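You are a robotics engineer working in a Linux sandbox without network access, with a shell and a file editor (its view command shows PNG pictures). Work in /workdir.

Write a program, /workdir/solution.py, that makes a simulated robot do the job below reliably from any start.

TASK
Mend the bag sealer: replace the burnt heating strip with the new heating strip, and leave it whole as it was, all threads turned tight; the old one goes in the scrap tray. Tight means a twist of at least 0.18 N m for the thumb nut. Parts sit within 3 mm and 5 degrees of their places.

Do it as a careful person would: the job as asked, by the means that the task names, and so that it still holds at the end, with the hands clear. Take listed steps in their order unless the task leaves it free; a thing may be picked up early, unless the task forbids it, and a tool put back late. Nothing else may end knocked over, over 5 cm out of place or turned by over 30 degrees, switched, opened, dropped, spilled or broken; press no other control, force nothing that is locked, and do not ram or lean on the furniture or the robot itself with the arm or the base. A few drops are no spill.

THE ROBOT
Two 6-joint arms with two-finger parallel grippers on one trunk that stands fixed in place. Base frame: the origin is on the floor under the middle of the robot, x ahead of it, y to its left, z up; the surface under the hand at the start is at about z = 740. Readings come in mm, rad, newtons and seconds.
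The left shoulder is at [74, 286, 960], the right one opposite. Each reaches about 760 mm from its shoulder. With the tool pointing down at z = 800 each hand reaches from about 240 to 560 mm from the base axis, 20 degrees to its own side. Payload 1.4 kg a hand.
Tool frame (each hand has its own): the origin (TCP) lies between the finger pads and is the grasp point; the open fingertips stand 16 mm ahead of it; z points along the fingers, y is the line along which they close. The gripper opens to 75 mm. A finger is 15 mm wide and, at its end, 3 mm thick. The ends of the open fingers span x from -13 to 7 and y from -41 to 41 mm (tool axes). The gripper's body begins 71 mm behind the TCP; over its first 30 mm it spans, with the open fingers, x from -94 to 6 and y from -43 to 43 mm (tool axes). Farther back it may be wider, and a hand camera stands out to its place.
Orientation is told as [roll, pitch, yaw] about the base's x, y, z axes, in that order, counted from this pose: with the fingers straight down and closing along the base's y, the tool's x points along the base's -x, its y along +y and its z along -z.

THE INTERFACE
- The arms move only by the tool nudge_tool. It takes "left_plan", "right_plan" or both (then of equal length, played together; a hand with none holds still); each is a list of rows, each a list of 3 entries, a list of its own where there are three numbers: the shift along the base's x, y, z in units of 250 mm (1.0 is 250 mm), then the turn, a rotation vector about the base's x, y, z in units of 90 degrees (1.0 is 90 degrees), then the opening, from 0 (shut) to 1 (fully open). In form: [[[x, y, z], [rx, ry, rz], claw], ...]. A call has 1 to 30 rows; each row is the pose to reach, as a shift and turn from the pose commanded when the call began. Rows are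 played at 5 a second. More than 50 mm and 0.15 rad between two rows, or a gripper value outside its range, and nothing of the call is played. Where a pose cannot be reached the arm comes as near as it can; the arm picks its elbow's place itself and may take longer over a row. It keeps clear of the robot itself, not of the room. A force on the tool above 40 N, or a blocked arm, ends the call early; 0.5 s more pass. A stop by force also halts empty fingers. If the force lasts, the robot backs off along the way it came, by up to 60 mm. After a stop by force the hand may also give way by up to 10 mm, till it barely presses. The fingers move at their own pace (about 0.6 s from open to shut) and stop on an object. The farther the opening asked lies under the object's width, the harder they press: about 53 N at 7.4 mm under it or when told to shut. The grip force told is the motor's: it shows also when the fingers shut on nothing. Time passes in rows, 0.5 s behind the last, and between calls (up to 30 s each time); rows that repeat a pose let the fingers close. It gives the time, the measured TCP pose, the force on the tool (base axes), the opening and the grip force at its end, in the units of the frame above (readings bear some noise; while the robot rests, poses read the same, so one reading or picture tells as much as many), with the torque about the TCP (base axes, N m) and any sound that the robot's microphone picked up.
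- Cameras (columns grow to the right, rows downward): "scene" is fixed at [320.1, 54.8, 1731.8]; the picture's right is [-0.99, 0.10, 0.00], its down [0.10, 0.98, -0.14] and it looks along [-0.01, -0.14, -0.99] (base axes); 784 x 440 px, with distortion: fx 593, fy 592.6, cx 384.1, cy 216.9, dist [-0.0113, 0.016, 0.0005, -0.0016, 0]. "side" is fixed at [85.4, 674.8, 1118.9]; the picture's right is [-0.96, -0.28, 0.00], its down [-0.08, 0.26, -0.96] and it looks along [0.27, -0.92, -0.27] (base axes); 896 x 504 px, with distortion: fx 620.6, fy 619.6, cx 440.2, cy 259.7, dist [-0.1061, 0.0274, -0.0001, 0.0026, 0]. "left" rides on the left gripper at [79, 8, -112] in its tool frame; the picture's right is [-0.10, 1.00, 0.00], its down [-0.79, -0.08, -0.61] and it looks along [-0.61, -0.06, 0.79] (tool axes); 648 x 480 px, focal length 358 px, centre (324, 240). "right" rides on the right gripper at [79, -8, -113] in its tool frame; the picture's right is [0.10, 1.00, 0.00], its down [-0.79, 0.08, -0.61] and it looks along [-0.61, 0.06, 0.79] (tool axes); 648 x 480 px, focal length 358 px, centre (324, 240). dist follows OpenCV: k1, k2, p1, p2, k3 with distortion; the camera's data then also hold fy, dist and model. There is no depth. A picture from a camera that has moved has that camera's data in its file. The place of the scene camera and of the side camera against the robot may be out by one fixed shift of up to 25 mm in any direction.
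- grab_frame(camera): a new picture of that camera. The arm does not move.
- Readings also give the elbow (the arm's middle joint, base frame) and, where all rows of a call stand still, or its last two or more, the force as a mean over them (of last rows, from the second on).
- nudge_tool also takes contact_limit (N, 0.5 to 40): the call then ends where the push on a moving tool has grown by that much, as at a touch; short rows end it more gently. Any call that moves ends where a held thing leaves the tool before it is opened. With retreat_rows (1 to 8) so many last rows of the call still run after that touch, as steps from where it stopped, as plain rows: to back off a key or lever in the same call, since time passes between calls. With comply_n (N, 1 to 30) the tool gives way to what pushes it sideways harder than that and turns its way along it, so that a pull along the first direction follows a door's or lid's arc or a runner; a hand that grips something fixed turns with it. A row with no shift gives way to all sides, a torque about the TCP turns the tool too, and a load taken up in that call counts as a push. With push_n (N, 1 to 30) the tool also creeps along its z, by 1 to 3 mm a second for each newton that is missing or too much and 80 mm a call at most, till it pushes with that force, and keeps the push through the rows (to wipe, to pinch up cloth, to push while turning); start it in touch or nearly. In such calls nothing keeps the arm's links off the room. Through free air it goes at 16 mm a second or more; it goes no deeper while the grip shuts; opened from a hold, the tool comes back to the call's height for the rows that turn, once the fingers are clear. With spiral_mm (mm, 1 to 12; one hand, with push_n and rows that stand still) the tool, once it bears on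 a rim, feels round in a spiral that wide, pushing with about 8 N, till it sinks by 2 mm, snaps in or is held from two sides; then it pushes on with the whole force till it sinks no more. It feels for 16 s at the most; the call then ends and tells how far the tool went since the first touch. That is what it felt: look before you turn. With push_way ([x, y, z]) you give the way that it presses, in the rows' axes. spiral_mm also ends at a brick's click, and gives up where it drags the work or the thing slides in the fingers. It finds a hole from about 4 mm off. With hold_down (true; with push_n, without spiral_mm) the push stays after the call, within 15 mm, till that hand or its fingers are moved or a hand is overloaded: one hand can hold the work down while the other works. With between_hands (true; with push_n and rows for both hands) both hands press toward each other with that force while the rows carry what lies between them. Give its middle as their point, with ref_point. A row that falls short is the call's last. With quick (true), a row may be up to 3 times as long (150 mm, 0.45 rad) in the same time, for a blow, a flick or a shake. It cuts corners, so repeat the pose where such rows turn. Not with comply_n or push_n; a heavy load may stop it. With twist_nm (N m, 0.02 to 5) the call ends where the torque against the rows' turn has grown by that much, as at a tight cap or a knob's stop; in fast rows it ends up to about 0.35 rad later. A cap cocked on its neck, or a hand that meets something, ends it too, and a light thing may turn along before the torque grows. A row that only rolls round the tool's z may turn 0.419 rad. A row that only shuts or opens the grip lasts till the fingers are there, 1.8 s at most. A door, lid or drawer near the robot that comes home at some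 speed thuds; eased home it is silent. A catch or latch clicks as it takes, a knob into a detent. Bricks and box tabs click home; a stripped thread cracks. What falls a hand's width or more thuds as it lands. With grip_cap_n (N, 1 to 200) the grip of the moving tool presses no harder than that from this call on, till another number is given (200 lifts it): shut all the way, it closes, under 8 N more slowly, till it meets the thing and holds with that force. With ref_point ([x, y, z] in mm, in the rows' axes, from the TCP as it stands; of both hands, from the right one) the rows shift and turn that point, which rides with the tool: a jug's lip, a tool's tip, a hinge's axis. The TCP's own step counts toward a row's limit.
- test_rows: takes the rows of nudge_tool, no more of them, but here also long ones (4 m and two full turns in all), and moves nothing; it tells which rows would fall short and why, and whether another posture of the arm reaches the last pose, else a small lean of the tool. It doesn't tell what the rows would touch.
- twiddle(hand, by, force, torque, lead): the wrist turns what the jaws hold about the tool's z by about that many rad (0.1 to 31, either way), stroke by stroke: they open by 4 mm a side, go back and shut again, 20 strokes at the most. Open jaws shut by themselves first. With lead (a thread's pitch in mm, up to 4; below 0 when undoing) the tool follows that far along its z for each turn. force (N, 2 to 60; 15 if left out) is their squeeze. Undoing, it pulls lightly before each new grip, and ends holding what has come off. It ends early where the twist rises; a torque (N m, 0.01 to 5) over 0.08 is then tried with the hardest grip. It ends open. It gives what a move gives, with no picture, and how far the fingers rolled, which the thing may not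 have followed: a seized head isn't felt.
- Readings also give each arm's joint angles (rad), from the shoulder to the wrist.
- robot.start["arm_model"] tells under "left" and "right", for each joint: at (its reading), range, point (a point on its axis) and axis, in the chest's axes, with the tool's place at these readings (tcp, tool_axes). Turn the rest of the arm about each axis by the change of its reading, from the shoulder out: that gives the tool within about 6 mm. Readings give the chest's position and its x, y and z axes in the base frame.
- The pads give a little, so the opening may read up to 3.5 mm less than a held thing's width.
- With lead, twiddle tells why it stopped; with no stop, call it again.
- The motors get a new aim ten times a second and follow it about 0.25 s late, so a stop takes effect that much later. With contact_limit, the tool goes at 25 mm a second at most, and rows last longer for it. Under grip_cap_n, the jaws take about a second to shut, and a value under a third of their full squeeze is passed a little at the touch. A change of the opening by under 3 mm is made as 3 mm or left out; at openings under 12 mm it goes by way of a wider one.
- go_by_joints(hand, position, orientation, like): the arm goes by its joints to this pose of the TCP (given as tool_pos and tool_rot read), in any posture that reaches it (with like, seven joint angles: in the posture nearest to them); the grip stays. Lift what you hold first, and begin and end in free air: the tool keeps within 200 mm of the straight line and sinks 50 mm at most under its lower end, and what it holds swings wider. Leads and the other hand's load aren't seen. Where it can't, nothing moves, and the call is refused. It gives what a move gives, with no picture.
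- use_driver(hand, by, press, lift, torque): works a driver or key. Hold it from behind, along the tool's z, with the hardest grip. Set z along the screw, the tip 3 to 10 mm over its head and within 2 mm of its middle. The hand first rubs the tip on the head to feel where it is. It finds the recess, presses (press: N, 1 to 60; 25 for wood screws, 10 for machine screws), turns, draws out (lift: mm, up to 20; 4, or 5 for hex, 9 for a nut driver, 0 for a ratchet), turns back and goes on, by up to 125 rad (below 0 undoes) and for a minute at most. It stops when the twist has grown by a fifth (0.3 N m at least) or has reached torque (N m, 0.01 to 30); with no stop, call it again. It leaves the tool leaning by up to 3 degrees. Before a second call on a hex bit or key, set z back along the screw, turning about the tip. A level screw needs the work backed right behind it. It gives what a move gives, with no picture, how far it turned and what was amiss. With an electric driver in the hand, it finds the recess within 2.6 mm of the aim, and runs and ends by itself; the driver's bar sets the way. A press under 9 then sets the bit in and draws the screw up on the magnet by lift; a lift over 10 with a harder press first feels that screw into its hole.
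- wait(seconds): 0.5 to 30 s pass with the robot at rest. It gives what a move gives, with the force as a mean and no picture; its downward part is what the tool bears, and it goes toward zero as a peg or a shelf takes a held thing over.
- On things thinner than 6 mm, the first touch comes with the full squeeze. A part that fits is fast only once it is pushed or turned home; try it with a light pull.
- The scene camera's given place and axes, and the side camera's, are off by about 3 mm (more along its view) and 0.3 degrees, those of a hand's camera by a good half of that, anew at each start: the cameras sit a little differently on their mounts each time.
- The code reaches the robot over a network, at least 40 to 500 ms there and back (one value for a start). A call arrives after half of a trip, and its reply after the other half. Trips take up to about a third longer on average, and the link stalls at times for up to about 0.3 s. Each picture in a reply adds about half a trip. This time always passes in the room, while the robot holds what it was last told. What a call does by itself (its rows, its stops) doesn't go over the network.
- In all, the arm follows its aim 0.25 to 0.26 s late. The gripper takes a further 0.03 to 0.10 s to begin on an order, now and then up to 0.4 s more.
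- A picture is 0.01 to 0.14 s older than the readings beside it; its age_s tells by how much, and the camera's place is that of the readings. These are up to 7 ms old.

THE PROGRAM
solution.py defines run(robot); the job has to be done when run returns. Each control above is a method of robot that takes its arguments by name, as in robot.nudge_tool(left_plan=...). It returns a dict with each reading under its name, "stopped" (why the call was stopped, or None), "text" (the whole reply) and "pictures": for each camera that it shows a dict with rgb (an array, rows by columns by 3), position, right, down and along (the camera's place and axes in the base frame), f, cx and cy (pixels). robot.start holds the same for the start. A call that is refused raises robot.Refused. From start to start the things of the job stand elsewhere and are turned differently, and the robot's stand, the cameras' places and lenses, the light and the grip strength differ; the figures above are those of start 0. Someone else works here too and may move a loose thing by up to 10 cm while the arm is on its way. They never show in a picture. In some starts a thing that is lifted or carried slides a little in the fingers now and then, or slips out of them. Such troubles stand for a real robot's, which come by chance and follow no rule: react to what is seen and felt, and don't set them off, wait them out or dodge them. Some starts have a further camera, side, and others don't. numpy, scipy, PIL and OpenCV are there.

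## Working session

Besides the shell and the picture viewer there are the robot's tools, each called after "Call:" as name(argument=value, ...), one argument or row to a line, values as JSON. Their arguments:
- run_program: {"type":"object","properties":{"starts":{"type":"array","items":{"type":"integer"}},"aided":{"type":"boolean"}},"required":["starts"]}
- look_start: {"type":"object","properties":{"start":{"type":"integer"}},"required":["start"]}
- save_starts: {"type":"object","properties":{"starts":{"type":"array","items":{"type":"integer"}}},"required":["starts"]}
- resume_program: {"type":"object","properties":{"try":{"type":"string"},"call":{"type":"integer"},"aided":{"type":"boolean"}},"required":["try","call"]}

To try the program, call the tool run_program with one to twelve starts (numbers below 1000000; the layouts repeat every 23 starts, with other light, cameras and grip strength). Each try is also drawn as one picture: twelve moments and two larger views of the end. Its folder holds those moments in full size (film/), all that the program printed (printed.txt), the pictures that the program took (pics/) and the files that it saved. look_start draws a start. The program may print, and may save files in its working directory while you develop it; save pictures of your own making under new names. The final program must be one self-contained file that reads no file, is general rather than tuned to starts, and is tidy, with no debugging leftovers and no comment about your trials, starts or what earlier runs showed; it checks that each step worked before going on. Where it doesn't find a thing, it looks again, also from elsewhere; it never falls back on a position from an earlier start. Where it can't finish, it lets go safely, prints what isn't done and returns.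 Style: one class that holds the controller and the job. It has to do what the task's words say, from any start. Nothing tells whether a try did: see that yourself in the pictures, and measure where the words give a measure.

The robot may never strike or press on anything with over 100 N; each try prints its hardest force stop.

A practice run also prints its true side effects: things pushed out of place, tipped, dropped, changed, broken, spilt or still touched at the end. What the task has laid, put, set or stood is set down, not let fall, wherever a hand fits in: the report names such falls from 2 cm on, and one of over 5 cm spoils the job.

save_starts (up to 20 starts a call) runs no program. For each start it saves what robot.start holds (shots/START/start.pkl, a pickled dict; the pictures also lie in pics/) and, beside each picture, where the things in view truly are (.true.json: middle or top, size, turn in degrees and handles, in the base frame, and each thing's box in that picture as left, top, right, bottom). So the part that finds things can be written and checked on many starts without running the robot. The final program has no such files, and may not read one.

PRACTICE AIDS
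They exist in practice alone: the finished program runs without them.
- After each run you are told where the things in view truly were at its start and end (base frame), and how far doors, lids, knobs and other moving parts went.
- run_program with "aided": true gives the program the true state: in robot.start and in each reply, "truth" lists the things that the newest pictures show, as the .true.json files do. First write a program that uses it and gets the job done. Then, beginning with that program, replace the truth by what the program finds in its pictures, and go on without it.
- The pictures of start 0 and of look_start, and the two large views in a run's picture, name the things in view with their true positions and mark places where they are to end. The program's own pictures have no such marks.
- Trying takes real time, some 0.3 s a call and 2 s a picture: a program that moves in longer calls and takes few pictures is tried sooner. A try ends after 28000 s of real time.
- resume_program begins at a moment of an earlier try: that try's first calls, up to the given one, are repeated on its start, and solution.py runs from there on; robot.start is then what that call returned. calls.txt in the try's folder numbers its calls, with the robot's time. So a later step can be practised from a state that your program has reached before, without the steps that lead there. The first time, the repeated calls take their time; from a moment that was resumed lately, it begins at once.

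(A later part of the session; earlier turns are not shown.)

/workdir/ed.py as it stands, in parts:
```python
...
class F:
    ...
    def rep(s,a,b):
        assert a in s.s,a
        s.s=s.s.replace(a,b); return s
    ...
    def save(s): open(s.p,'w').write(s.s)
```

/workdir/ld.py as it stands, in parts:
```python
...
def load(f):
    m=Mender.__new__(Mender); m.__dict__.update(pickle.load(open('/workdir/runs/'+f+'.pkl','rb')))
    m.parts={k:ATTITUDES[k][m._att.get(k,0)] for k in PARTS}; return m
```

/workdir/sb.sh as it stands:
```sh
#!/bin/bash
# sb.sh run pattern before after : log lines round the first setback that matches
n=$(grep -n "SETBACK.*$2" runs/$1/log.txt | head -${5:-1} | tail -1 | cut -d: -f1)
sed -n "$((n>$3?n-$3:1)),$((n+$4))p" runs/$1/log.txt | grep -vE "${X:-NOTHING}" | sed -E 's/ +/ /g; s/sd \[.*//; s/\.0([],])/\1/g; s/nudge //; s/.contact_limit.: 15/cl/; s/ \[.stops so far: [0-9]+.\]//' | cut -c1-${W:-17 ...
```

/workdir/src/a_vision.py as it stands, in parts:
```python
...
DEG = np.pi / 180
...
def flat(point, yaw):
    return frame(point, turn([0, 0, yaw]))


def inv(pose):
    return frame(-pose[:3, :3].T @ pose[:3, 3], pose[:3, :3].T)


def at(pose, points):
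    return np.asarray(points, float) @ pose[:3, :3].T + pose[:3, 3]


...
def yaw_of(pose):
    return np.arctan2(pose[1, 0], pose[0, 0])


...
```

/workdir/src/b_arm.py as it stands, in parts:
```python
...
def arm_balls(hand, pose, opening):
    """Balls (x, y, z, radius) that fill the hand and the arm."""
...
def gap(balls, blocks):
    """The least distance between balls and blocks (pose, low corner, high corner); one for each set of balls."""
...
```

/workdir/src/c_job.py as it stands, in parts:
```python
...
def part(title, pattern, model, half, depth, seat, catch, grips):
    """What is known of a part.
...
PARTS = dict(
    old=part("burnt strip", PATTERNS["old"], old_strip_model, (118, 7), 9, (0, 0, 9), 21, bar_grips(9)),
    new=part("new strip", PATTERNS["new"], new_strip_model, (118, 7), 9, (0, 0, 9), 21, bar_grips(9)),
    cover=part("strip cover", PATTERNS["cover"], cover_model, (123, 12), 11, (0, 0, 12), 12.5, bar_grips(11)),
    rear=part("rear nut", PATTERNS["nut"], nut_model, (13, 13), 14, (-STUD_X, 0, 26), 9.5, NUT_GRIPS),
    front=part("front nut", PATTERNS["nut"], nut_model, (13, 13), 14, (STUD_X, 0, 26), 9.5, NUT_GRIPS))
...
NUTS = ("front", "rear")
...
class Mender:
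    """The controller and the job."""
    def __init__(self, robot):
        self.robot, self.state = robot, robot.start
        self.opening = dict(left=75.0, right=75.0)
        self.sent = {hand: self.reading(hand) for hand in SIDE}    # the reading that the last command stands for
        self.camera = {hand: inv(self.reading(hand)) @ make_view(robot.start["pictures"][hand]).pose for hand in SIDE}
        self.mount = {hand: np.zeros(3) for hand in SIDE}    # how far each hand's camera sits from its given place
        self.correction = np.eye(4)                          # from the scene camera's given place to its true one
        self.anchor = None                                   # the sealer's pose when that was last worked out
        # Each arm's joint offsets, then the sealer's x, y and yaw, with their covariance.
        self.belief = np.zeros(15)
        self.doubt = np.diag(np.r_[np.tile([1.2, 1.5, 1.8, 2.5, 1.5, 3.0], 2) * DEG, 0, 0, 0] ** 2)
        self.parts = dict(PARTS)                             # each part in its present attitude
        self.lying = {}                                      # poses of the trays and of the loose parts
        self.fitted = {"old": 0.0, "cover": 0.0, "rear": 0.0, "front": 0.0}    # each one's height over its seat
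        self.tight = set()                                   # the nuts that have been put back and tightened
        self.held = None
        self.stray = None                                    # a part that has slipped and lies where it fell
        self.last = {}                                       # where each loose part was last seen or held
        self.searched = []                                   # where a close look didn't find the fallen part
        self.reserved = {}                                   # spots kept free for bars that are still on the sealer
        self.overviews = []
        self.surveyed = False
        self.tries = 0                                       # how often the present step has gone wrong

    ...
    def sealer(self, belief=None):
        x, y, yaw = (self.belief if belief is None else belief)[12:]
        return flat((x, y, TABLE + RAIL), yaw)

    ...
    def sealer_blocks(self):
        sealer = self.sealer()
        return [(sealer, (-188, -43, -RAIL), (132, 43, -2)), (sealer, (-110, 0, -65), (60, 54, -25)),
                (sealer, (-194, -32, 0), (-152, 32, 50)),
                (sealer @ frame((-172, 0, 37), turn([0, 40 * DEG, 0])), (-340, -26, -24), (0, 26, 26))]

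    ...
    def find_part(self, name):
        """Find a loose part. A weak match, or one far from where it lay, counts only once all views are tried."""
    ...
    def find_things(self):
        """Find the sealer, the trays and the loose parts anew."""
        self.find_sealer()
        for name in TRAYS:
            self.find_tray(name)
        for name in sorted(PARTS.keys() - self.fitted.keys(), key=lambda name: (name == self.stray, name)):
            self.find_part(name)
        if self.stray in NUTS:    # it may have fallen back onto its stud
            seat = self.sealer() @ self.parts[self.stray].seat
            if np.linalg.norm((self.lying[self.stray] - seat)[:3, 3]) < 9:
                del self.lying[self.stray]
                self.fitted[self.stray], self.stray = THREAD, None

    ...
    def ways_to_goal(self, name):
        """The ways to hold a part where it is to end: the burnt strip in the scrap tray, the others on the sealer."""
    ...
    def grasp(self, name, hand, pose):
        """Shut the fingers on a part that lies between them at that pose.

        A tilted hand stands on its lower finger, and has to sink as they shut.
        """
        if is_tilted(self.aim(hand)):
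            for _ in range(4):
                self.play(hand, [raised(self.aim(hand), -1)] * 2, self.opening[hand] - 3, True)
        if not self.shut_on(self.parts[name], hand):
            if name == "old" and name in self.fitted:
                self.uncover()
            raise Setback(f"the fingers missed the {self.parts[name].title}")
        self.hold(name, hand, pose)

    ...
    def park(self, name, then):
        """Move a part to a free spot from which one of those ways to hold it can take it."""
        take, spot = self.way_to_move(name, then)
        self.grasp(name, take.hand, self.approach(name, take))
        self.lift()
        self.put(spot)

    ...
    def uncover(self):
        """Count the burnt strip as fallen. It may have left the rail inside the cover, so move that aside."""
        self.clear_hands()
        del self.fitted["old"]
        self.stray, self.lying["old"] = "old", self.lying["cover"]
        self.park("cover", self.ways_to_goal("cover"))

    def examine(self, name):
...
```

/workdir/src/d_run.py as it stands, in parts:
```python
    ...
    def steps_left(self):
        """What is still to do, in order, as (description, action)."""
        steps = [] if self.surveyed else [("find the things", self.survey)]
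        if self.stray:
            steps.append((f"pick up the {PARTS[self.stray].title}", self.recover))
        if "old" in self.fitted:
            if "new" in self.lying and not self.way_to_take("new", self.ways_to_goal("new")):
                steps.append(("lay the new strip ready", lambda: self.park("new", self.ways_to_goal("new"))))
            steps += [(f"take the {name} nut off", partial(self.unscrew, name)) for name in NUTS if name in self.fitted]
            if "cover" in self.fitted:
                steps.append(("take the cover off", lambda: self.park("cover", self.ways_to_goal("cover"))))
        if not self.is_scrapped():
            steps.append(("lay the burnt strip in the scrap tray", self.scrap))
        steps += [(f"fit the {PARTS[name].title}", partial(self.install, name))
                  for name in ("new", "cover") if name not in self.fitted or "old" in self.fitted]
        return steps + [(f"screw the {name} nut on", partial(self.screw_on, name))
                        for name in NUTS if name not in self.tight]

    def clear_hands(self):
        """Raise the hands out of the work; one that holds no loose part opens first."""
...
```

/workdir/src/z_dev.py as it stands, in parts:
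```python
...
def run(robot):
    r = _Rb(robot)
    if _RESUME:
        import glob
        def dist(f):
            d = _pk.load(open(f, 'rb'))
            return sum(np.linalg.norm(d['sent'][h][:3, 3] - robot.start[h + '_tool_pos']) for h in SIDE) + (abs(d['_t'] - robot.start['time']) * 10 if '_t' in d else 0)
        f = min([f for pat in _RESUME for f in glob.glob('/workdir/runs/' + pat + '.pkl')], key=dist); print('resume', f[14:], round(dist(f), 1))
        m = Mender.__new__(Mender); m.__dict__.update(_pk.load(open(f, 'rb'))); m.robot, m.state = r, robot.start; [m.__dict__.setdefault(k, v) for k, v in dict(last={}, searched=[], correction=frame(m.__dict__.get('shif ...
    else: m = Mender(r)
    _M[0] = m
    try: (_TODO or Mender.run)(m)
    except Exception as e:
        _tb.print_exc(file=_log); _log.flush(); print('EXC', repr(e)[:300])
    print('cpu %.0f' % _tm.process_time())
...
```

View /workdir/runs/055_start120/fit012.jpg

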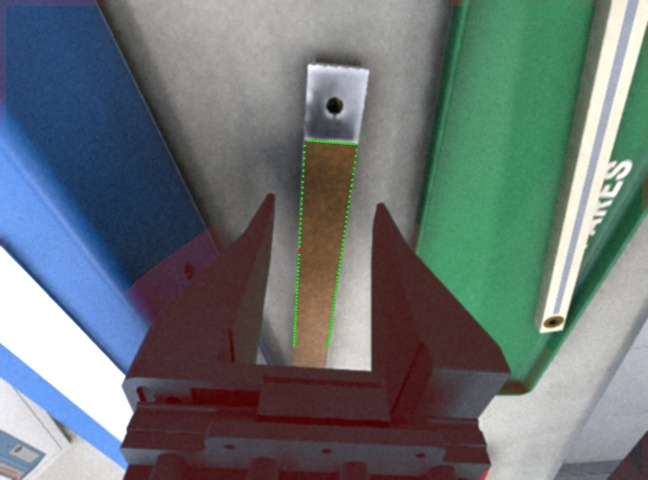

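```bash
cd /workdir; cat src/a_vision.py
```

```text
"""Replace the heating strip of an impulse bag sealer with two soft arms.

Poses are 4 x 4 matrices in the base frame, in mm. A part's own frame lies in the
middle of its top face, x along the part; the sealer's lies on its rail, x away from
the hinge.
"""
from contextlib import suppress
from functools import partial
from itertools import chain, product
from types import SimpleNamespace

import cv2
import numpy as np
from scipy.spatial.transform import Rotation

DEG = np.pi / 180
UP = np.array([0.0, 0.0, 1.0])

# Sizes of the things.
TABLE = 740.0
RAIL = 77.0                  # the sealer's rail over the table
STUD_X, STUD_TOP = 108.0, 22.0
PITCH, THREAD = 0.8, 5.2     # a nut comes off its thread this high over its seat

# Weights of red, green, blue and the brightest of them that are higher inside an edge than outside it.
METAL, BLUE, BRASS, BROWN = (1, 0, -0.5, 0), (-1, 0, 1, 0), (0.5, 0.5, -1, 0), (1, 0, -1, 0)
CREAM, RIBBON, EYELET, DARK = (1, 0.3, -1, 0), (-1, -0.3, 1, 0), (0, 0, -1, 0), (0, 0, 0, -1)
ANY = (0, 0, 0, 0)           # an edge that may show as any change of colour


# ---------------------------------------------------------------- geometry

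def turn(vector):
    return cv2.Rodrigues(np.array(vector, float))[0]


def turn_of(matrix):
    return Rotation.from_matrix(matrix).as_rotvec()


def frame(point=(0, 0, 0), axes=None):
    pose = np.eye(4)
    pose[:3, 3] = point
    if axes is not None:
        pose[:3, :3] = axes
    return pose


def flat(point, yaw):
    return frame(point, turn([0, 0, yaw]))


def inv(pose):
    return frame(-pose[:3, :3].T @ pose[:3, 3], pose[:3, :3].T)


def at(pose, points):
    return np.asarray(points, float) @ pose[:3, :3].T + pose[:3, 3]


def twist(pose):
    return np.r_[pose[:3, 3], turn_of(pose[:3, :3])]


def yaw_of(pose):
    return np.arctan2(pose[1, 0], pose[0, 0])


def level(pose, about):
    """The level pose that agrees with a slightly tilted one at a point of its own."""
    return flat(at(pose, about), yaw_of(pose)) @ frame(np.negative(about))


def wrap(angle):
    return (angle + np.pi) % (2 * np.pi) - np.pi


def ramp(value, low, high):
    return np.clip((value - low) / (high - low), 0, 1).astype(np.float32)


def box(xs, ys, zs):
    return np.array([(x, y, z) for x in xs for y in ys for z in zs], float)


def drum(x, radius, zs):
    return np.array([(x + radius * np.cos(a), radius * np.sin(a), z)
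                     for a in np.arange(12) * 30 * DEG for z in zs])


# ---------------------------------------------------------------- pictures

def make_view(picture):
    """A picture with its colour cast and brightness evened out, and its camera."""
    rgb = np.asarray(picture["rgb"], np.float32)
    some = rgb[::4, ::4].reshape(-1, 3)
    some = some[(np.ptp(some, axis=1) < 0.25 * some.max(1)) & (some.max(1) < 245)]
    grey = np.median(some[some.sum(1) >= np.median(some.sum(1))], axis=0)
    rgb = cv2.GaussianBlur(rgb * (160 / grey).astype(np.float32), (0, 0), 0.7)
    axes = np.column_stack([picture["right"], picture["down"], picture["along"]])
    return SimpleNamespace(
        rgb=rgb, tones=np.dstack([rgb, rgb.max(-1)]),
        pose=frame(picture["position"], Rotation.from_matrix(axes).as_matrix()),
        focal=np.array([picture["f"], picture.get("fy", picture["f"])]),
        centre=np.array([picture["cx"], picture["cy"]]) - 0.5,
        dist=picture.get("dist"),
        blind=np.pad(np.zeros(np.subtract(rgb.shape[:2], 12), np.uint8), 6, constant_values=1))


def project(view, points):
    local = at(inv(view.pose), points)
    xy = local[..., :2] / np.maximum(local[..., 2:], 1.0)
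    if view.dist is not None:
        k1, k2, p1, p2, k3 = view.dist
        xy = np.clip(xy, -1.3, 1.3)
        x, y, r2 = xy[..., 0], xy[..., 1], (xy ** 2).sum(-1)
        gain = 1 + k1 * r2 + k2 * r2 ** 2 + k3 * r2 ** 3
        xy = np.stack([x * gain + 2 * p1 * x * y + p2 * (r2 + 2 * x * x),
                       y * gain + 2 * p2 * x * y + p1 * (r2 + 2 * y * y)], -1)
    return view.centre + view.focal * xy


def sample(image, pixels, outside=0, how=cv2.INTER_LINEAR):
    pixels = np.clip(pixels, -99, 9999).astype(np.float32)
    return cv2.remap(image, pixels[..., 0], pixels[..., 1], how, borderValue=(outside,) * 4)


def covered(mask, pixels, outside=True):
    return sample(mask, pixels, int(outside), cv2.INTER_NEAREST) > 0


def shade(view, hulls, margin=2):
    """The pixels that the given convex bodies cover."""
    mask = np.zeros_like(view.blind)
    for points in hulls:
        corners = np.clip(project(view, points), -9999, 9999).round().astype(np.int32)
        cv2.fillConvexPoly(mask, cv2.convexHull(corners), 1)
    return cv2.dilate(mask, np.ones((2 * margin + 1,) * 2, np.uint8))


def finger_hulls(width):
    """Points around each finger and the gripper's body, in the tool frame."""
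    finger = np.array([(7, 0, 16), (-3, 0, 16), (7, 3, 16), (-3, 3, 16), (-55, 0, -32), (-55, 14, -32),
                       (7, 0, -60), (7, 38, -58), (7, 30, -36), (-60, 0, -60), (-60, 38, -58)], float)
    finger[:, 1] += width / 2
    return [finger, finger * (1, -1, 1), box((-94, 8), (-62, 62), (-90, -60))]


def colours(rgb):
    """How much each pixel looks like each material, from 0 to 1."""
    r, g, b = np.moveaxis(rgb, -1, 0)
    red, yellow, blue, light = (r - g) / (r + 10), (g - b) / (g + 10), (b - r) / (b + 10), (r + g + b) / 3
    peak, tint = rgb.max(-1), np.ptp(rgb, axis=-1) / (light + 25)
    grey, ground = ramp(tint, 0.34, 0.22), cv2.morphologyEx(peak, cv2.MORPH_CLOSE, np.ones((11, 11), np.uint8))
    return dict(
        blue=ramp(blue, 0.22, 0.42) * ramp(b - g, 0, 10),
        steel=ramp(blue, 0.03, 0.08) * ramp(blue, 0.42, 0.3) * ramp(b - g, 0, 5),
        red=ramp(red, 0.36, 0.48),
        green=ramp((g - r) / (g + 10), 0.2, 0.35) * ramp(g - b, 0, 10),
        brown=ramp(red, 0.08, 0.16) * ramp(red, 0.48, 0.4) * ramp(yellow, 0.08, 0.18),
        brass=ramp(yellow, 0.1, 0.3) * ramp(red, 0.3, 0.22) * ramp(red, -0.08, 0.0),
        cream=ramp(light / (cv2.blur(light, (11, 11)) + 1), 1.0, 1.2) * ramp(light, 100, 130) * grey,
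        dark=ramp(light, 125, 90) * grey,
        burnt=ramp(peak / (ground + 1), 0.88, 0.68) * ramp(tint, 0.5, 0.32),
        table=ramp(light, 80, 110) * grey)


def top_view(view, height, middle, half, cell):
    """The level plane at that height seen from above: places, colours, and what is seen."""
    xs, ys = (m + np.arange(-h, h + 1e-6, cell) for m, h in zip(middle, np.broadcast_to(half, 2)))
    places = np.stack([*np.meshgrid(xs, ys, indexing="ij"), np.full((len(xs), len(ys)), height)], -1)
    pixels = project(view, places)
    return places, colours(sample(view.rgb, pixels)), ~covered(view.blind, pixels)


def distinct(tried, about, apart):
    """Of many (score, pose), the best three poses that don't lie together."""
    best = []
    for _, pose in sorted(tried, key=lambda entry: -entry[0]):
        if len(best) < 3 and all(np.linalg.norm(at(pose, about) - at(other, about)) > apart for other in best):
            best.append(pose)
    return best


def search(view, pattern, height, middle, half, yaws):
    """The few places where a flat pattern fits well, the best one first."""
    cell, size = pattern.cell, pattern.size // pattern.cell * pattern.cell
    places, maps, seen = top_view(view, height, middle[:2], np.add(half, size), cell)
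    seen = seen.astype(np.float32)
    u, v = np.meshgrid(*[np.arange(-size, size + 1e-6, cell)] * 2, indexing="ij")
    tried = []
    for yaw in yaws:
        x, y = u * np.cos(yaw) + v * np.sin(yaw), v * np.cos(yaw) - u * np.sin(yaw)
        score = 0
        for name, weight, zone in pattern.zones:
            inside = zone(x, y).astype(np.float32)
            there, shown = (cv2.matchTemplate(image, inside / inside.sum(), cv2.TM_CCORR)
                            for image in (maps[name] * seen, seen))
            score = score + weight * (there + 0.1 * (weight < 0)) / (shown + 0.1) * 1.1
        for _ in range(3):
            i, j = np.unravel_index(score.argmax(), score.shape)
            tried.append((score[i, j], flat(places[i + len(u) // 2, j + len(u) // 2], yaw)))
            score[max(i - 15, 0):i + 15, max(j - 15, 0):j + 15] = -1
    return distinct([entry for entry in tried if entry[0] > 0.3], (0, 0, 0), 20)


def patch(a, b, x0=0):
    return lambda x, y: (abs(x - x0) <= a) & (abs(y) <= b)


def disc(radius):
    return lambda x, y: np.hypot(x, y) <= radius


def border(inner, outer):
    return lambda x, y: outer(x, y) & ~inner(x, y)


def slab(colour, a, b, rim, cell):
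    """The pattern of a rectangle of one colour. A pattern's zones are (colour, weight, which x, y)."""
    return SimpleNamespace(cell=cell, size=np.hypot(a, b) + 2 * rim, zones=[
        (colour, 1, patch(a, b)), (colour, -0.7, border(patch(a, b + cell), patch(a, b + rim))),
        (colour, -0.3, border(patch(a + cell, b), patch(a + 2 * rim, b)))])


PATTERNS = dict(
    sealer=SimpleNamespace(cell=4, size=190, zones=[
        ("blue", 0.7, border(patch(140, 17), patch(130, 32))), ("blue", 0.3, patch(28, 25, -157)),
        ("blue", -0.7, patch(126, 15)), ("blue", -0.3, patch(12, 40, 152))]),
    spares=slab("green", 160, 55, 16, 4), scrap=slab("red", 160, 55, 16, 4),
    new=slab("cream", 118, 6, 12, 2.5), old=slab("burnt", 118, 6, 12, 2.5), cover=slab("brown", 92, 11, 12, 3),
    nut=SimpleNamespace(cell=1.5, size=30, zones=[
        ("dark", 0.7, border(disc(7), disc(12))), ("brass", 0.3, disc(5)), ("dark", -0.8, border(disc(19), disc(28)))]))


# ---------------------------------------------------------------- models of edges
#
# An edge sample is (point, tangent, colour, radius of a rounded edge). Seen from the camera, the
# inside lies on the left of the tangent. A model takes the camera's place in the thing's frame
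# and lists (edge samples, convex bodies that may hide them).

def line(start, end, colour, step=3.0, radius=0.0):
    start, end = np.array(start, float), np.array(end, float)
    length = np.linalg.norm(end - start)
    count = max(2, int(length / step))
    return np.array([[*start + (end - start) * (i + 0.5) / count, *(end - start) / length, *colour, radius]
                     for i in range(count)])


def outline(a, b, z, colour):
    return np.vstack([line((1 - a, -b, z), (a - 1, -b, z), colour),
                      line((a, 0.7 - b, z), (a, b - 0.7, z), colour, 1.3),
                      line((a - 1, b, z), (1 - a, b, z), colour),
                      line((-a, b - 0.7, z), (-a, 0.7 - b, z), colour, 1.3)])


def ring(x, z, radius, colour, count=24):
    return np.array([[x + radius * np.cos(a), radius * np.sin(a), z, -np.sin(a), np.cos(a), 0, *colour, 0]
                     for a in np.arange(count) * 2 * np.pi / count])


def silhouette(edges, eye, depth):
    """The edges of a top face, with those whose wall the camera sees moved to the wall's foot."""
    edges = edges.copy()
    edges[np.cross(edges[:, 3:6], eye - edges[:, :3])[:, 2] < 0, 2] -= depth
    return edges


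def nut_model(eye):
    return [(np.vstack([ring(0, 0.4, 5.3, BRASS), ring(0, 0.4, 2.6, DARK, 12),
                        silhouette(ring(0, 0, 12.7, DARK, 36), eye, 14)]), [])]


def new_strip_model(eye):
    return [(np.vstack([outline(118, 7.04, 0, CREAM), outline(100, 1.85, 0.1, RIBBON),
                        *[ring(x, 0.1, 6.1, EYELET) for x in (-STUD_X, STUD_X)]]), [])]


def old_strip_model(eye):
    return [(np.vstack([silhouette(outline(118, 7, 0, DARK), eye, 9),
                        *[ring(x, 0.1, 6, BRASS) for x in (-STUD_X, STUD_X)]]), [])]


def cover_model(eye):
    return [(outline(92.7, 11.56, 0.3, BROWN), [])]


def contour_model(corners, colour):
    """The bare outline of a convex body."""
    def model(eye):
        rays = (corners - eye)[:, :2] / np.maximum(eye[2] - corners[:, 2:], 1.0)
        path = corners[cv2.convexHull(rays.astype(np.float32), returnPoints=False)[:, 0]]
        return [(np.vstack([line(start, end, colour, max(1.3, np.linalg.norm(end - start) / 80))
                            for start, end in zip(path, np.roll(path, -1, axis=0))]), [])]
    return model


def sealer_model(bar, nuts, untouched):
    """bar: the part that lies uppermost on the rail, if any; nuts: the top of each end's nut, or None.

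    The cover has play on its studs, so its edges count only while it is untouched.
    """
    def model(eye):
        hiding = [drum(end * STUD_X, 13.5, (top - 14, top)) if top else drum(end * STUD_X, 3, (0, STUD_TOP))
                  for end, top in nuts.items()]
        groups = [(outline(92.7, 11.56, 12.3, BROWN), hiding)] if bar == "cover" and untouched else []
        foot = {None: 0, "cover": 12}.get(bar, 9)
        for end, top in nuts.items():
            low, high = (end * STUD_X, 0, foot + 1.5), (end * STUD_X, 0, STUD_TOP - 1)
            groups.append((ring(end * STUD_X, top + 0.4, 5.3, BRASS) if top else
                           np.vstack([line(low, high, BRASS, 1.2, 2.35), line(high, low, BRASS, 1.2, 2.35)]), []))
        if bar:
            hiding = hiding + [box((-123, 123), (-12.5, 12.5) if bar == "cover" else (-7.5, 7.5), (1, foot))]
        rims = [line(*[(120, 36.5 * side, -8), (-150, 36.5 * side, -8)][::side], BLUE, 5, 6)
                for side in (-1, 1) if eye[1] * side < 42]
        if eye[0] < 130:
            rims.append(line((126, -32, -8), (126, 32, -8), BLUE, 4, 6))
        return groups + [(outline(126, 17, 0, METAL), hiding),
                         (np.vstack(rims), hiding + [box((-195, -150), (-30, 30), (0, 50))])]
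    return model


def finger_model(width):
    y = width / 2
    sides = [((-4, y, 15), (-18.4, y, -1), 1.2), ((7, y + 5.2, -1), (7, y + 2.6, 13), 1.2),
             ((7, y + 2.2, 13.9), (7, y + 0.4, 13.9), 0.4)]
    edges = [line(*np.multiply((start, end), (1, side, 1))[::side], DARK, step)
             for start, end, step in sides for side in (1, -1)]
    return lambda eye: [(np.vstack(edges), [])]


# ---------------------------------------------------------------- fitting a model to a picture

def lay_out(view, model, pose):
    """A model's edge samples in the picture: pixels, outward normals and which ones can be seen."""
    groups = model(at(inv(pose), view.pose[:3, 3]))
    edges = np.vstack([group for group, _ in groups])
    points = at(pose, edges[:, :3])
    pixels = project(view, points)
    along = project(view, points + 0.5 * edges[:, 3:6] @ pose[:3, :3].T) - pixels
    normal = along[:, ::-1] * (-1, 1) / (np.linalg.norm(along, axis=1, keepdims=True) + 1e-9)
    bulge = normal * edges[:, 10:] * view.focal[0] / np.maximum(at(inv(view.pose), points)[:, 2:], 1.0)
    pixels, first, free = pixels + bulge, 0, []
    for group, hulls in groups:
        mask = shade(view, [at(pose, hull) for hull in hulls])
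        free.append(~covered(mask, pixels[None, first:first + len(group)], False)[0])
        first += len(group)
    return SimpleNamespace(points=edges[:, :3], colours=edges[:, 6:10], pixels=pixels, normal=normal, bulge=bulge,
                           free=np.concatenate(free), ends=abs(edges[:, 3]) < 0.9)


def contrast(drop, weights):
    """How strongly an edge of some colour shows in a drop of the tones across it."""
    return (drop * weights).sum(-1) if weights.any() else abs(drop).max(-1)


def balance(found, shown, ends):
    """The share of the visible edges that were found, the long ones and the ends counting alike."""
    return sum((found * shown * kind).sum(-1) / ((shown * kind).sum(-1) + 3) for kind in (ends, ~ends)) / 2


def hunt(view, model, guess, span, swing, about):
    """The best few places of a model on a grid of shifts and turns in its own plane."""
    edges = lay_out(view, model, guess)
    step = max(1.2, np.linalg.norm(at(guess, about) - view.pose[:3, 3]) / view.focal[0] * 3, span / 20)
    shifts = np.arange(-(span // step), span // step + 1) * step
    grid = np.array([(x, y, 0) for x in shifts for y in shifts])
    soft = cv2.GaussianBlur(view.tones, (0, 0), 1.3)
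    slopes = [cv2.Sobel(soft, cv2.CV_32F, *order, scale=1 / 8) for order in ((1, 0), (0, 1))]
    tried = []
    for yaw in np.arange(-swing, swing + 0.1, 1.0) * DEG:
        pose = guess @ frame(about, turn([0, 0, yaw])) @ frame(-about)
        pixels = project(view, at(pose, edges.points + grid[:, None])) + edges.bulge
        drop = -sum(sample(slope, pixels) * edges.normal[:, k, None] for k, slope in enumerate(slopes))
        shown = edges.free & ~covered(view.blind, pixels)
        scores = balance(ramp(contrast(drop, edges.colours), 1, 6), shown, edges.ends)
        tried += [(scores[i], pose @ frame(grid[i])) for i in np.argsort(-scores)[:12]]
    return distinct(tried, about, 3)


def find_edges(view, edges, reach):
    """How far along its normal each sample's edge lies in the picture, and how sharp it is."""
    steps = np.arange(-reach - 1.5, reach + 1.6, 0.5)
    across = edges.pixels[:, None] + edges.normal[:, None] * steps[:, None]
    along = edges.normal[:, None, ::-1] * (1, -1)
    profile = sum(sample(view.tones, across + k * along, how=cv2.INTER_CUBIC) for k in (-1, 0, 1)) / 3
    fall, steps = contrast(profile[:, :-2] - profile[:, 2:], edges.colours[:, None]), steps[1:-1]
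    peak = 1 + np.argmax((fall * np.exp(-0.3 * (steps / reach) ** 2))[:, 1:-1], axis=1)
    before, top, after = (fall[np.arange(len(peak)), peak + k] for k in (-1, 0, 1))
    offset = steps[peak] + 0.25 * np.clip((before - after) / np.minimum(before - 2 * top + after, -1e-6), -2, 2)
    return offset, np.where(top >= np.maximum(before, after) - 0.3, top, 0)


def fit(view, model, guess, spread, about, start, reaches=(6, 4, 3, 2, 2)):
    """Move a model from start till its edges lie on the picture's, held to guess as spread says."""
    def moved(change):
        return guess @ frame(about + change[:3], turn(change[3:])) @ frame(-about)

    def across(change):
        return (project(view, at(moved(change), edges.points)) * edges.normal).sum(1)

    spread = np.array(spread) * (1, 1, 1, DEG, DEG, DEG)
    change = twist(frame(-about) @ inv(guess) @ start @ frame(about))
    for reach in reaches:
        edges = lay_out(view, model, moved(change))
        offset, sharp = find_edges(view, edges, reach)
        shown = edges.free & ~covered(view.blind, edges.pixels[None])[0]
        now = across(change)
        slopes = np.column_stack([(across(change + 1e-4 * e) - now) / 1e-4 for e in np.eye(6)])
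        for softness in (0.6, 0.3, 0.2, 0.2):
            miss = across(change) - now - offset
            weight = shown * ramp(sharp, 3, 10) / (1 + (miss / (softness * reach)) ** 2) ** 2 / (0.3 * reach) ** 2
            stiffness = slopes.T @ (slopes * weight[:, None]) + np.diag(spread ** -2)
            change = change - np.linalg.solve(stiffness, slopes.T @ (weight * miss) + change / spread ** 2)
    good = shown & (sharp > 4) & (abs(miss) < 0.9)
    return SimpleNamespace(pose=moved(change), doubt=np.linalg.inv(stiffness),
                           share=balance(good, shown, edges.ends), visible=shown.mean())


def locate(view, model, guess, spread, about=(0, 0, 0), span=0, swing=0):
    """Find a model near a guess.

    spread: how far the guess may be off along and about its own axes (mm and degrees, turning
    about the given point); span and swing: how far to search for it in its plane.
    """
    about = np.array(about, float)
    starts = [guess] + (hunt(view, model, guess, span, swing, about) if span else [])
    return max((fit(view, model, guess, spread, about, start) for start in starts), key=lambda found: found.share)
```

```bash
cd /workdir; cat src/b_arm.py; grep -n "SETBACK" runs/055_start120/log.txt; W=220 ./sb.sh 055_start120 "stopped on its way" 14 3
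```

```text
# ---------------------------------------------------------------- the arms

SIDE = {"left": 1, "right": -1}
OTHER = {"left": "right", "right": "left"}
TIP = np.array([2.0, 0.0, 16.0])          # the middle between the fingertips, in the tool frame
DOWN = np.diag([-1.0, 1.0, -1.0])
BODY = [(np.eye(4), (-200, -600, 600), (160, 600, 839))] + [
    (frame((60, 300 * side, 0)), (-50, -60, 0), (70, 60, 1020)) for side in (1, -1)]


def hand_pose(tip, yaw, lean=0.0, tilt=0.0):
    """The tool with its fingertips at a point; they lean away from the camera and tilt sideways (degrees)."""
    axes = turn([0, 0, yaw]) @ turn([tilt * DEG, 0, 0]) @ turn([0, -lean * DEG, 0]) @ DOWN
    return frame(tip, axes) @ frame(-TIP)


def raised(pose, height):
    return frame(height * UP) @ pose


def step_to(start, goal):
    """The shift and the turn, along and about the base's axes, from one pose to another."""
    return np.r_[goal[:3, 3] - start[:3, 3], turn_of(goal[:3, :3] @ start[:3, :3].T)]


def stepped(pose, step):
    return frame(pose[:3, 3] + step[:3], turn(step[3:]) @ pose[:3, :3])


def between(start, goal, pace=35.0):
    """Poses on the straight way from one pose to another."""
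    step = step_to(start, goal)
    count = max(1, int(np.ceil(max(np.linalg.norm(step[:3]) / pace, np.linalg.norm(step[3:]) / 0.13))))
    return [stepped(start, step * i / count) for i in range(1, count + 1)]


def linkage(hand, pose):
    """The arm at a tool pose: a point on each joint's axis, the axes, and about how many mm it keeps off its limits."""
    x, z = pose[:3, 0], pose[:3, 2]
    base, wrist = np.array([60.0, 300 * SIDE[hand], 960]), at(pose, (-43.8, 0, -166.4))
    out, across, _ = turn([0, 0, np.arctan2(*(wrist - base)[1::-1])]).T
    pitch = np.arctan2(z @ out, z[2]) % (2 * np.pi)
    shoulder, crook = base + 20 * out, wrist - 74 * (np.sin(pitch) * out + np.cos(pitch) * UP)
    stretch = np.linalg.norm(crook - shoulder)
    knee = np.arccos(np.clip((stretch ** 2 - 264 ** 2 - 252.2 ** 2) / (2 * 264 * 252.2), -1, 1))
    upper = (np.arctan2((crook - shoulder) @ out, crook[2] - 960)
             - np.arctan2(252.2 * np.sin(knee), 264 + 252.2 * np.cos(knee)))
    elbow = shoulder + 264 * (np.sin(upper) * out + np.cos(upper) * UP)
    sway = np.cos(pitch) * out - np.sin(pitch) * UP
    roll = np.arctan2(-sway @ pose[:3, 1], sway @ x)
    angles = 2.7 - knee, 1.46 - abs(pitch - upper - knee - 0.24), np.arccos(abs(z @ across)) - 0.15, 1.97 - abs(roll)
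    ease = min(503 - stretch, 200 * min(angles))
    return np.array([base, shoulder, elbow, crook, wrist, wrist]), np.array([UP, across, across, across, sway, z]), ease


def bend(hand, pose, offsets):
    """What takes a pose as the motors read it to the true one, when the joints are off by these angles."""
    points, axes, _ = linkage(hand, pose)
    whole = np.eye(4)
    for point, axis, angle in zip(points, axes, offsets):
        swing = turn(axis * angle)
        whole = whole @ frame(point - swing @ point, swing)
    return whole


def arm_balls(hand, pose, opening):
    """Balls (x, y, z, radius) that fill the hand and the arm."""
    finger = np.array([(2, -2, 10, 5), (0, 4, -12, 9), (-25, 2, -14, 7), (0, 12, -32, 11), (-48, 5, -32, 9),
                       (0, 21, -52, 13), (-45, 14, -55, 13), (-84, 6, -55, 12)], float) + (0, opening / 2, 0, 0)
    half = np.vstack([finger, (0, 31, -80, 18), (-84, 31, -80, 18)])
    balls = np.vstack([half, half * (1, -1, 1, 1), (79, 0, -112, 34), (35, 0, -112, 15), (-44, 0, -110, 40)])
    balls[:, :3] = at(pose, balls[:, :3])
    (_, _, elbow, crook, wrist, _), axes, _ = linkage(hand, pose)
    links = [wrist, wrist - 45 * axes[4], crook - 25 * axes[4], *np.linspace(crook, elbow, 4, endpoint=False)]
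    return np.vstack([balls, np.column_stack([links, np.full(len(links), 42.0)])])


def gap(balls, blocks):
    """The least distance between balls and blocks (pose, low corner, high corner); one for each set of balls."""
    least = np.inf
    for pose, low, high in blocks:
        local = at(inv(pose), balls[..., :3])
        out = np.maximum(low - local, local - high)
        apart = np.linalg.norm(np.maximum(out, 0), axis=-1) + np.minimum(out.max(-1), 0) - balls[..., 3]
        least = np.minimum(least, apart.min(-1))
    return least
40: 426.6 #40 !! SETBACK approach the fingers don't get around the strip cover
73: 455.7 #48 !! SETBACK examine the burnt strip isn't where it seemed to be
127: 521.3 #78 !! SETBACK examine the burnt strip isn't where it seemed to be
276: 809.9 #135 !! SETBACK examine the burnt strip isn't where it seemed to be
351: 925.0 #173 !! SETBACK examine the burnt strip isn't where it seemed to be
402: 990.8 #203 !! SETBACK examine the burnt strip isn't where it seemed to be
518:1175.8 #247 !! SETBACK examine the burnt strip isn't where it seemed to be
603:1321.1 #288 !! SETBACK examine the left arm was stopped on its way
1296.3 #273 l n6 d[ -28.3 -161.6 1.2] r[ -0.1 0.1 -17.9] -> [404.4, -76.1, 951.3] F[-1.3, 0.7, -0.5] M[-0.01, 0, 0.04] w74.7 0N 
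1300.3 #275 l n16 d[-171.2 484.5 41. ] r[ 5.1 20.7 70.4] -> [234.1, 407, 989.6] F[-0.9, 0.1, 0] M[-0.01, -0.02, -0.03] w74.7 0N 
1302.2 #276 r n6 d[ 31.4 -80.2 -40.8] r[ -4.9 -20. -29.6] -> [277.8, -420.1, 951] F[0.6, 0.5, 0.4] M[-0.01, 0.05, 0] w75.1 0N 
1304.5 #278 r n7 d[ 18. 175.2 -1.5] r[ 0.1 -0. 41.5] -> [291.6, -244, 950.4] F[-0.2, -0.8, -1.3] M[-0.04, 0, -0.01] w75.1 0N 
1306.5 #280 r n6 d[ -0.3 172.6 -0.9] r[-0.2 -0.3 32.4] -> [293.5, -73.3, 950.3] F[-1, 0.2, -0.3] M[0, -0.01, 0] w75.1 0N 
1308.4 #282 r n5 d[138.4 3.1 -0.9] r[ 0.1 0.3 -13.3] -> [433.2, -67.8, 951.2] F[-1.1, -0.1, -0.1] M[0, 0.03, 0.02] w75.1 0N 
1310.4 #284 r n6 d[-35.8 158.3 -1.9] r[-0.2 0.1 17. ] -> [399, 90.4, 949.9] F[-0.3, -0.3, -1.4] M[0.02, -0.02, -0.02] w75.1 0N 
1310.4 #285 CHECKPOINT regroup 285
1310.4 #285 CHECKPOINT regroup 285
1310.4 #285 > recover
1310.4 #285 > examine old
1314.3 #286 r n14 d[-151.3 -429.5 41.4] r[ -9.5 18.7 -47.5] -> [247, -339.5, 987.5] F[0.6, 0.9, 0.1] M[0.01, 0.01, 0] w75.1 0N 
1316.2 #287 l n3 d[0. 0. 0.] r[ 0. -0. 0.] -> [233.8, 407.6, 990] F[0.4, 0.2, 0.3] M[0.01, 0, 0] w31.8 0N 
1321.1 #288 l n22 d[ -42.4 -477.5 -176.1] r[ -18.1 5. -123. ] -> [190.8, -71.3, 846.5] F[-1, 1.4, 0.5] M[0.02, 0.01, 0.01] w31.8 0N ["left hand out of reach, approached as far as the arm can: row 21 (row 21: the arm woul
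1321.1 #288 !! SETBACK examine the left arm was stopped on its way
1322.5 #289 l n3 d[-0. -0. 0.] r[-0. -0. 0.] -> [190.3, -71.1, 845.4] F[-1.2, 0.2, 0.7] M[-0.03, -0.02, 0.02] w41.8 0N 
1324.2 #290 l n5 d[13.5 0.5 27. ] r[ 0.1 0.3 -0.1] -> [203.4, -69.5, 868.7] F[0.3, 0, -0.5] M[0.01, 0, -0.02] w41.8 0N 
1328.4 #291 l n18 d[ 29.5 478.4 121.9] r[ 18. -5.8 123.2] -> [234.2, 409.5, 992.8] F[-0.5, -0.4, 0] M[0, 0.01, 0.02] w41.8 0N 
```

```bash
cd /workdir; cat ld.py; cat > t33.py <<'E'
import pickle, numpy as np
src=''.join(open('src/'+f).read() for f in ('a_vision.py','b_arm.py','c_job.py','d_run.py'))
exec(src)
np.set_printoptions(suppress=True, precision=1, linewidth=200)
d=pickle.load(open('runs/055_start120/ck46.pkl','rb'))
m=Mender.__new__(Mender); m.__dict__.update(d); m.parts=dict(PARTS)
print(m.sealer()[:3,3], yaw_of(m.sealer())/DEG, m.belief[:12]/DEG)
for l in open('runs/055_start120/calls.txt').read().split('\n')[170:185]: print(l[:200])
cov=flat((355.1,-34.5,751),75*DEG)
for g in PARTS['cover'].grips[:3]:
  for op in (37,43,49):
    tool=cov@g
    b=arm_balls('right',tool,op)
    r=[(i,j,round(float(gap(b[i:i+1],[blk])),1)) for i in range(len(b)) for j,blk in enumerate(m.sealer_blocks())]
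    r.sort(key=lambda t:t[2]); print(op, tool[:3,3], r[:4], at(inv(m.sealer()),b[r[0][0],:3]))
E
python t33.py; grep -n "truly" -A14 runs/055_start120/*.txt | head -60
```

```text
"""load a checkpoint into a Mender without robot (dev only)"""
import pickle, numpy as np, sys
from types import SimpleNamespace as NS
src=''.join(open('/workdir/src/'+f).read() for f in ('a_vision.py','b_arm.py','c_job.py','d_run.py'))
G={}; exec(compile(src,'sol','exec'),G); globals().update(G)
np.set_printoptions(suppress=True,linewidth=200,precision=1)
def load(f):
    m=Mender.__new__(Mender); m.__dict__.update(pickle.load(open('/workdir/runs/'+f+'.pkl','rb')))
    m.parts={k:ATTITUDES[k][m._att.get(k,0)] for k in PARTS}; return m
[443.9 -21.  817. ] 90.49557343358543 [ 0.5  0.4  0.1  1.   1.6 -3.9 -1.1 -0.   0.5  2.  -0.2  0.2]
171 409.5 s nudge_tool
172 410.9 s nudge_tool
173 417.5 s nudge_tool
174 420.5 s nudge_tool
175 420.6 s grab_frame
176 422.0 s nudge_tool
177 423.9 s nudge_tool
178 425.6 s nudge_tool
179 426.6 s nudge_tool
180 428.5 s nudge_tool
181 430.4 s nudge_tool
182 433.4 s nudge_tool
183 433.5 s grab_frame
184 433.8 s grab_frame
185 434.0 s grab_frame
37 [ 336.7 -103.1  758. ] [(17, 0, 6.9), (19, 0, 8.2), (16, 0, 8.6), (14, 1, 9.4)] [-6.8 61.9 -4. ]
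43 [ 336.7 -103.1  758. ] [(17, 0, 4.0), (16, 0, 5.7), (14, 1, 6.5), (19, 0, 8.2)] [-7.6 59.  -4. ]
49 [ 336.7 -103.1  758. ] [(17, 0, 1.1), (16, 0, 2.8), (14, 1, 3.7), (15, 1, 7.6)] [-8.4 56.1 -4. ]
37 [ 336.  -105.8  758.1] [(16, 0, 12.6), (14, 1, 12.7), (15, 1, 12.7), (17, 0, 13.4)] [-59.   68.    3.1]
43 [ 336.  -105.8  758.1] [(16, 0, 9.7), (14, 1, 9.9), (15, 1, 10.7), (17, 0, 10.9)] [-59.9  65.2   3.1]
49 [ 336.  -105.8  758.1] [(16, 0, 6.9), (14, 1, 7.2), (17, 0, 8.5), (15, 1, 8.8)] [-60.7  62.3   3.1]
37 [ 337.4 -100.4  757.4] [(19, 0, -7.2), (17, 1, -5.0), (16, 1, 0.9), (17, 0, 3.9)] [ 6.3 51.5  4.6]
43 [ 337.4 -100.4  757.4] [(19, 0, -7.2), (17, 1, -6.6), (16, 1, -0.4), (17, 0, 1.0)] [ 6.3 51.5  4.6]
49 [ 337.4 -100.4  757.4] [(19, 0, -7.2), (17, 1, -7.0), (17, 0, -1.9), (16, 1, -1.1)] [ 6.3 51.5  4.6]
```

```bash
cd /workdir; ls runs/055_start120/ | grep -v fit; ls runs/055_start120/film runs/055_start120/pics | head -40; ls runs | tail -30; grep -c . runs/054_start121/log.txt; grep -nE "SETBACK|> (regroup|find_things|unscrew|screw_on|install|recover|park)|STRAY" runs/054_start121/log.txt | uniq | head -80
```

```text
calls.txt
ck131.pkl
ck170.pkl
ck203.pkl
ck244.pkl
ck26.pkl
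ck285.pkl
ck46.pkl
ck78.pkl
film
film.png
log.txt
pics
printed.txt
solution.py
runs/055_start120/film:
00_0s.png
01_52s.png
02_107s.png
03_155s.png
04_250s.png
05_394s.png
06_556s.png
07_756s.png
08_848s.png
09_964s.png
10_1141s.png
11_1328s.png

runs/055_start120/pics:
201_scene.json
201_scene.png
202_left.json
202_left.png
203_right.json
203_right.png
205_left.json
205_left.png
214_right.json
214_right.png
222_scene.json
222_scene.png
223_left.json
223_left.png
224_right.json
224_right.png
226_left.json
226_left.png
231_scene.json
231_scene.png
232_left.json
232_left.png
233_right.json
233_right.png
234_scene.json
052_start59
052_start60
052_start61
052_start62
052_start67
053_start103
053_start104
053_start105
053_start106
053_start108
053_start109
053_start110
053_start111
053_start63
053_start64
053_start65
053_start66
054_start112
054_start113
054_start114
054_start115
054_start116
054_start117
054_start119
054_start120
054_start121
054_start122
054_start123
054_start65
055_start120
625
6:   5.7 #4 > find_things
24:  37.7 #20 > unscrew front
89: 222.4 #70 > unscrew rear
157: 412.2 #123 > park cover
184: 462.5 #139 > park old
236: 530.2 #175 > install new
366: 653.4 #243 > install cover
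432: 716.5 #277 > screw_on front
526: 905.0 #347 > screw_on rear
619:1097.2 #416 > find_things
```

```bash
cd /workdir; tail -14 runs/055_start120/solution.py; cat ed.py; cat > fix5.py <<'E'
from ed import F
F('c_job.py').rep('''        self.last = {}   ''','''        self.buried = False                                  # whether the burnt strip may lie under the loose cover
        self.last = {}   ''').rep('''            if name == "old" and name in self.fitted:
                self.uncover()
''','''            if name == "old" and name in self.fitted:    # it may have left the rail inside the cover
                del self.fitted[name]
                self.buried, self.last[name] = True, self.lying["cover"]
''').rep('''        """Count the burnt strip as fallen. It may have left the rail inside the cover, so move that aside."""
        self.clear_hands()
        del self.fitted["old"]
        self.stray, self.lying["old"] = "old", self.lying["cover"]
        self.park("cover", self.ways_to_goal("cover"))
''','''        """Move the cover aside, and look for the burnt strip as for a fallen part."""
        self.park("cover", self.ways_to_goal("cover"))
        self.buried, self.stray = False, "old"
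        self.find_things()
''').rep('''            self.find_part(name)
        if self.stray in NUTS''','''            if not (name == "old" and self.buried):
                self.find_part(name)
        if self.stray in NUTS''').save()
F('d_run.py').rep('''        if "old" in self.fitted:
            if "new" in''','''        if self.buried:
            steps.append(("look for the burnt strip under the cover", self.uncover))
        if "old" in self.fitted:
            if "new" in''').save()
F('z_dev.py').rep("dict(last={}, searched=[],", "dict(last={}, buried=False, searched=[],").save()
E
python fix5.py; grep -n buried src/*.py | cut -c1-160
```

```text
        m.grasp(name, way.take.hand, m.approach(name, way.take)); m.lift(); m.put(way.pose); m.lying[name] = way.spot
    m.last[name] = m.lying[name]; m.go_home()
def _series(m, cases):
    for name, att in cases:
        L('=== CASE', name, att)
        try: (_topple_nut if name in NUTS else _topple)(m, name, att)
        except Setback as e: print('toppling failed', e)
        L('=== TOPPLED'); t = m.state['time']; _after_slip(m, name, 6); print(name, att, 'took', round(m.state['time'] - t))
        if m.stray: break
_RESUME = ['054_start120/ck20']
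def _TODO(m):
    m.sent = {h: m.reading(h) for h in SIDE}; m.opening = {h: m.state[h + '_grip_width'] for h in SIDE}
    m.fitted = dict(old=0.0); m.lying.update(cover=flat((345, -35, 751), 75.2 * DEG), front=flat((375, 160, 754), 0), rear=flat((340, -225, 754), 0))
    m.regroup(); m.run()
"""tiny edit helpers (dev only)"""
class F:
    def __init__(s,p): s.p='/workdir/src/'+p; s.s=open(s.p).read()
    def rep(s,a,b):
        assert a in s.s,a
        s.s=s.s.replace(a,b); return s
    def cut(s,a,b,new):
        i=s.s.index(a); j=s.s.index(b,i) if b else len(s.s)
        s.s=s.s[:i]+new+s.s[j:]; return s
    def save(s): open(s.p,'w').write(s.s)
src/c_job.py:118:        self.buried = False                                  # whether the burnt strip may lie under the loose cover
src/c_job.py:559:            if not (name == "old" and self.buried):
src/c_job.py:780:                self.buried, self.last[name] = True, self.lying["cover"]
src/c_job.py:852:        self.buried, self.stray = False, "old"
src/d_run.py:30:        if self.buried:
src/z_dev.py:110:        m = Mender.__new__(Mender); m.__dict__.update(_pk.load(open(f, 'rb'))); m.robot, m.state = r, robot.start; [m.__dict__.setdefault(k, v)
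```

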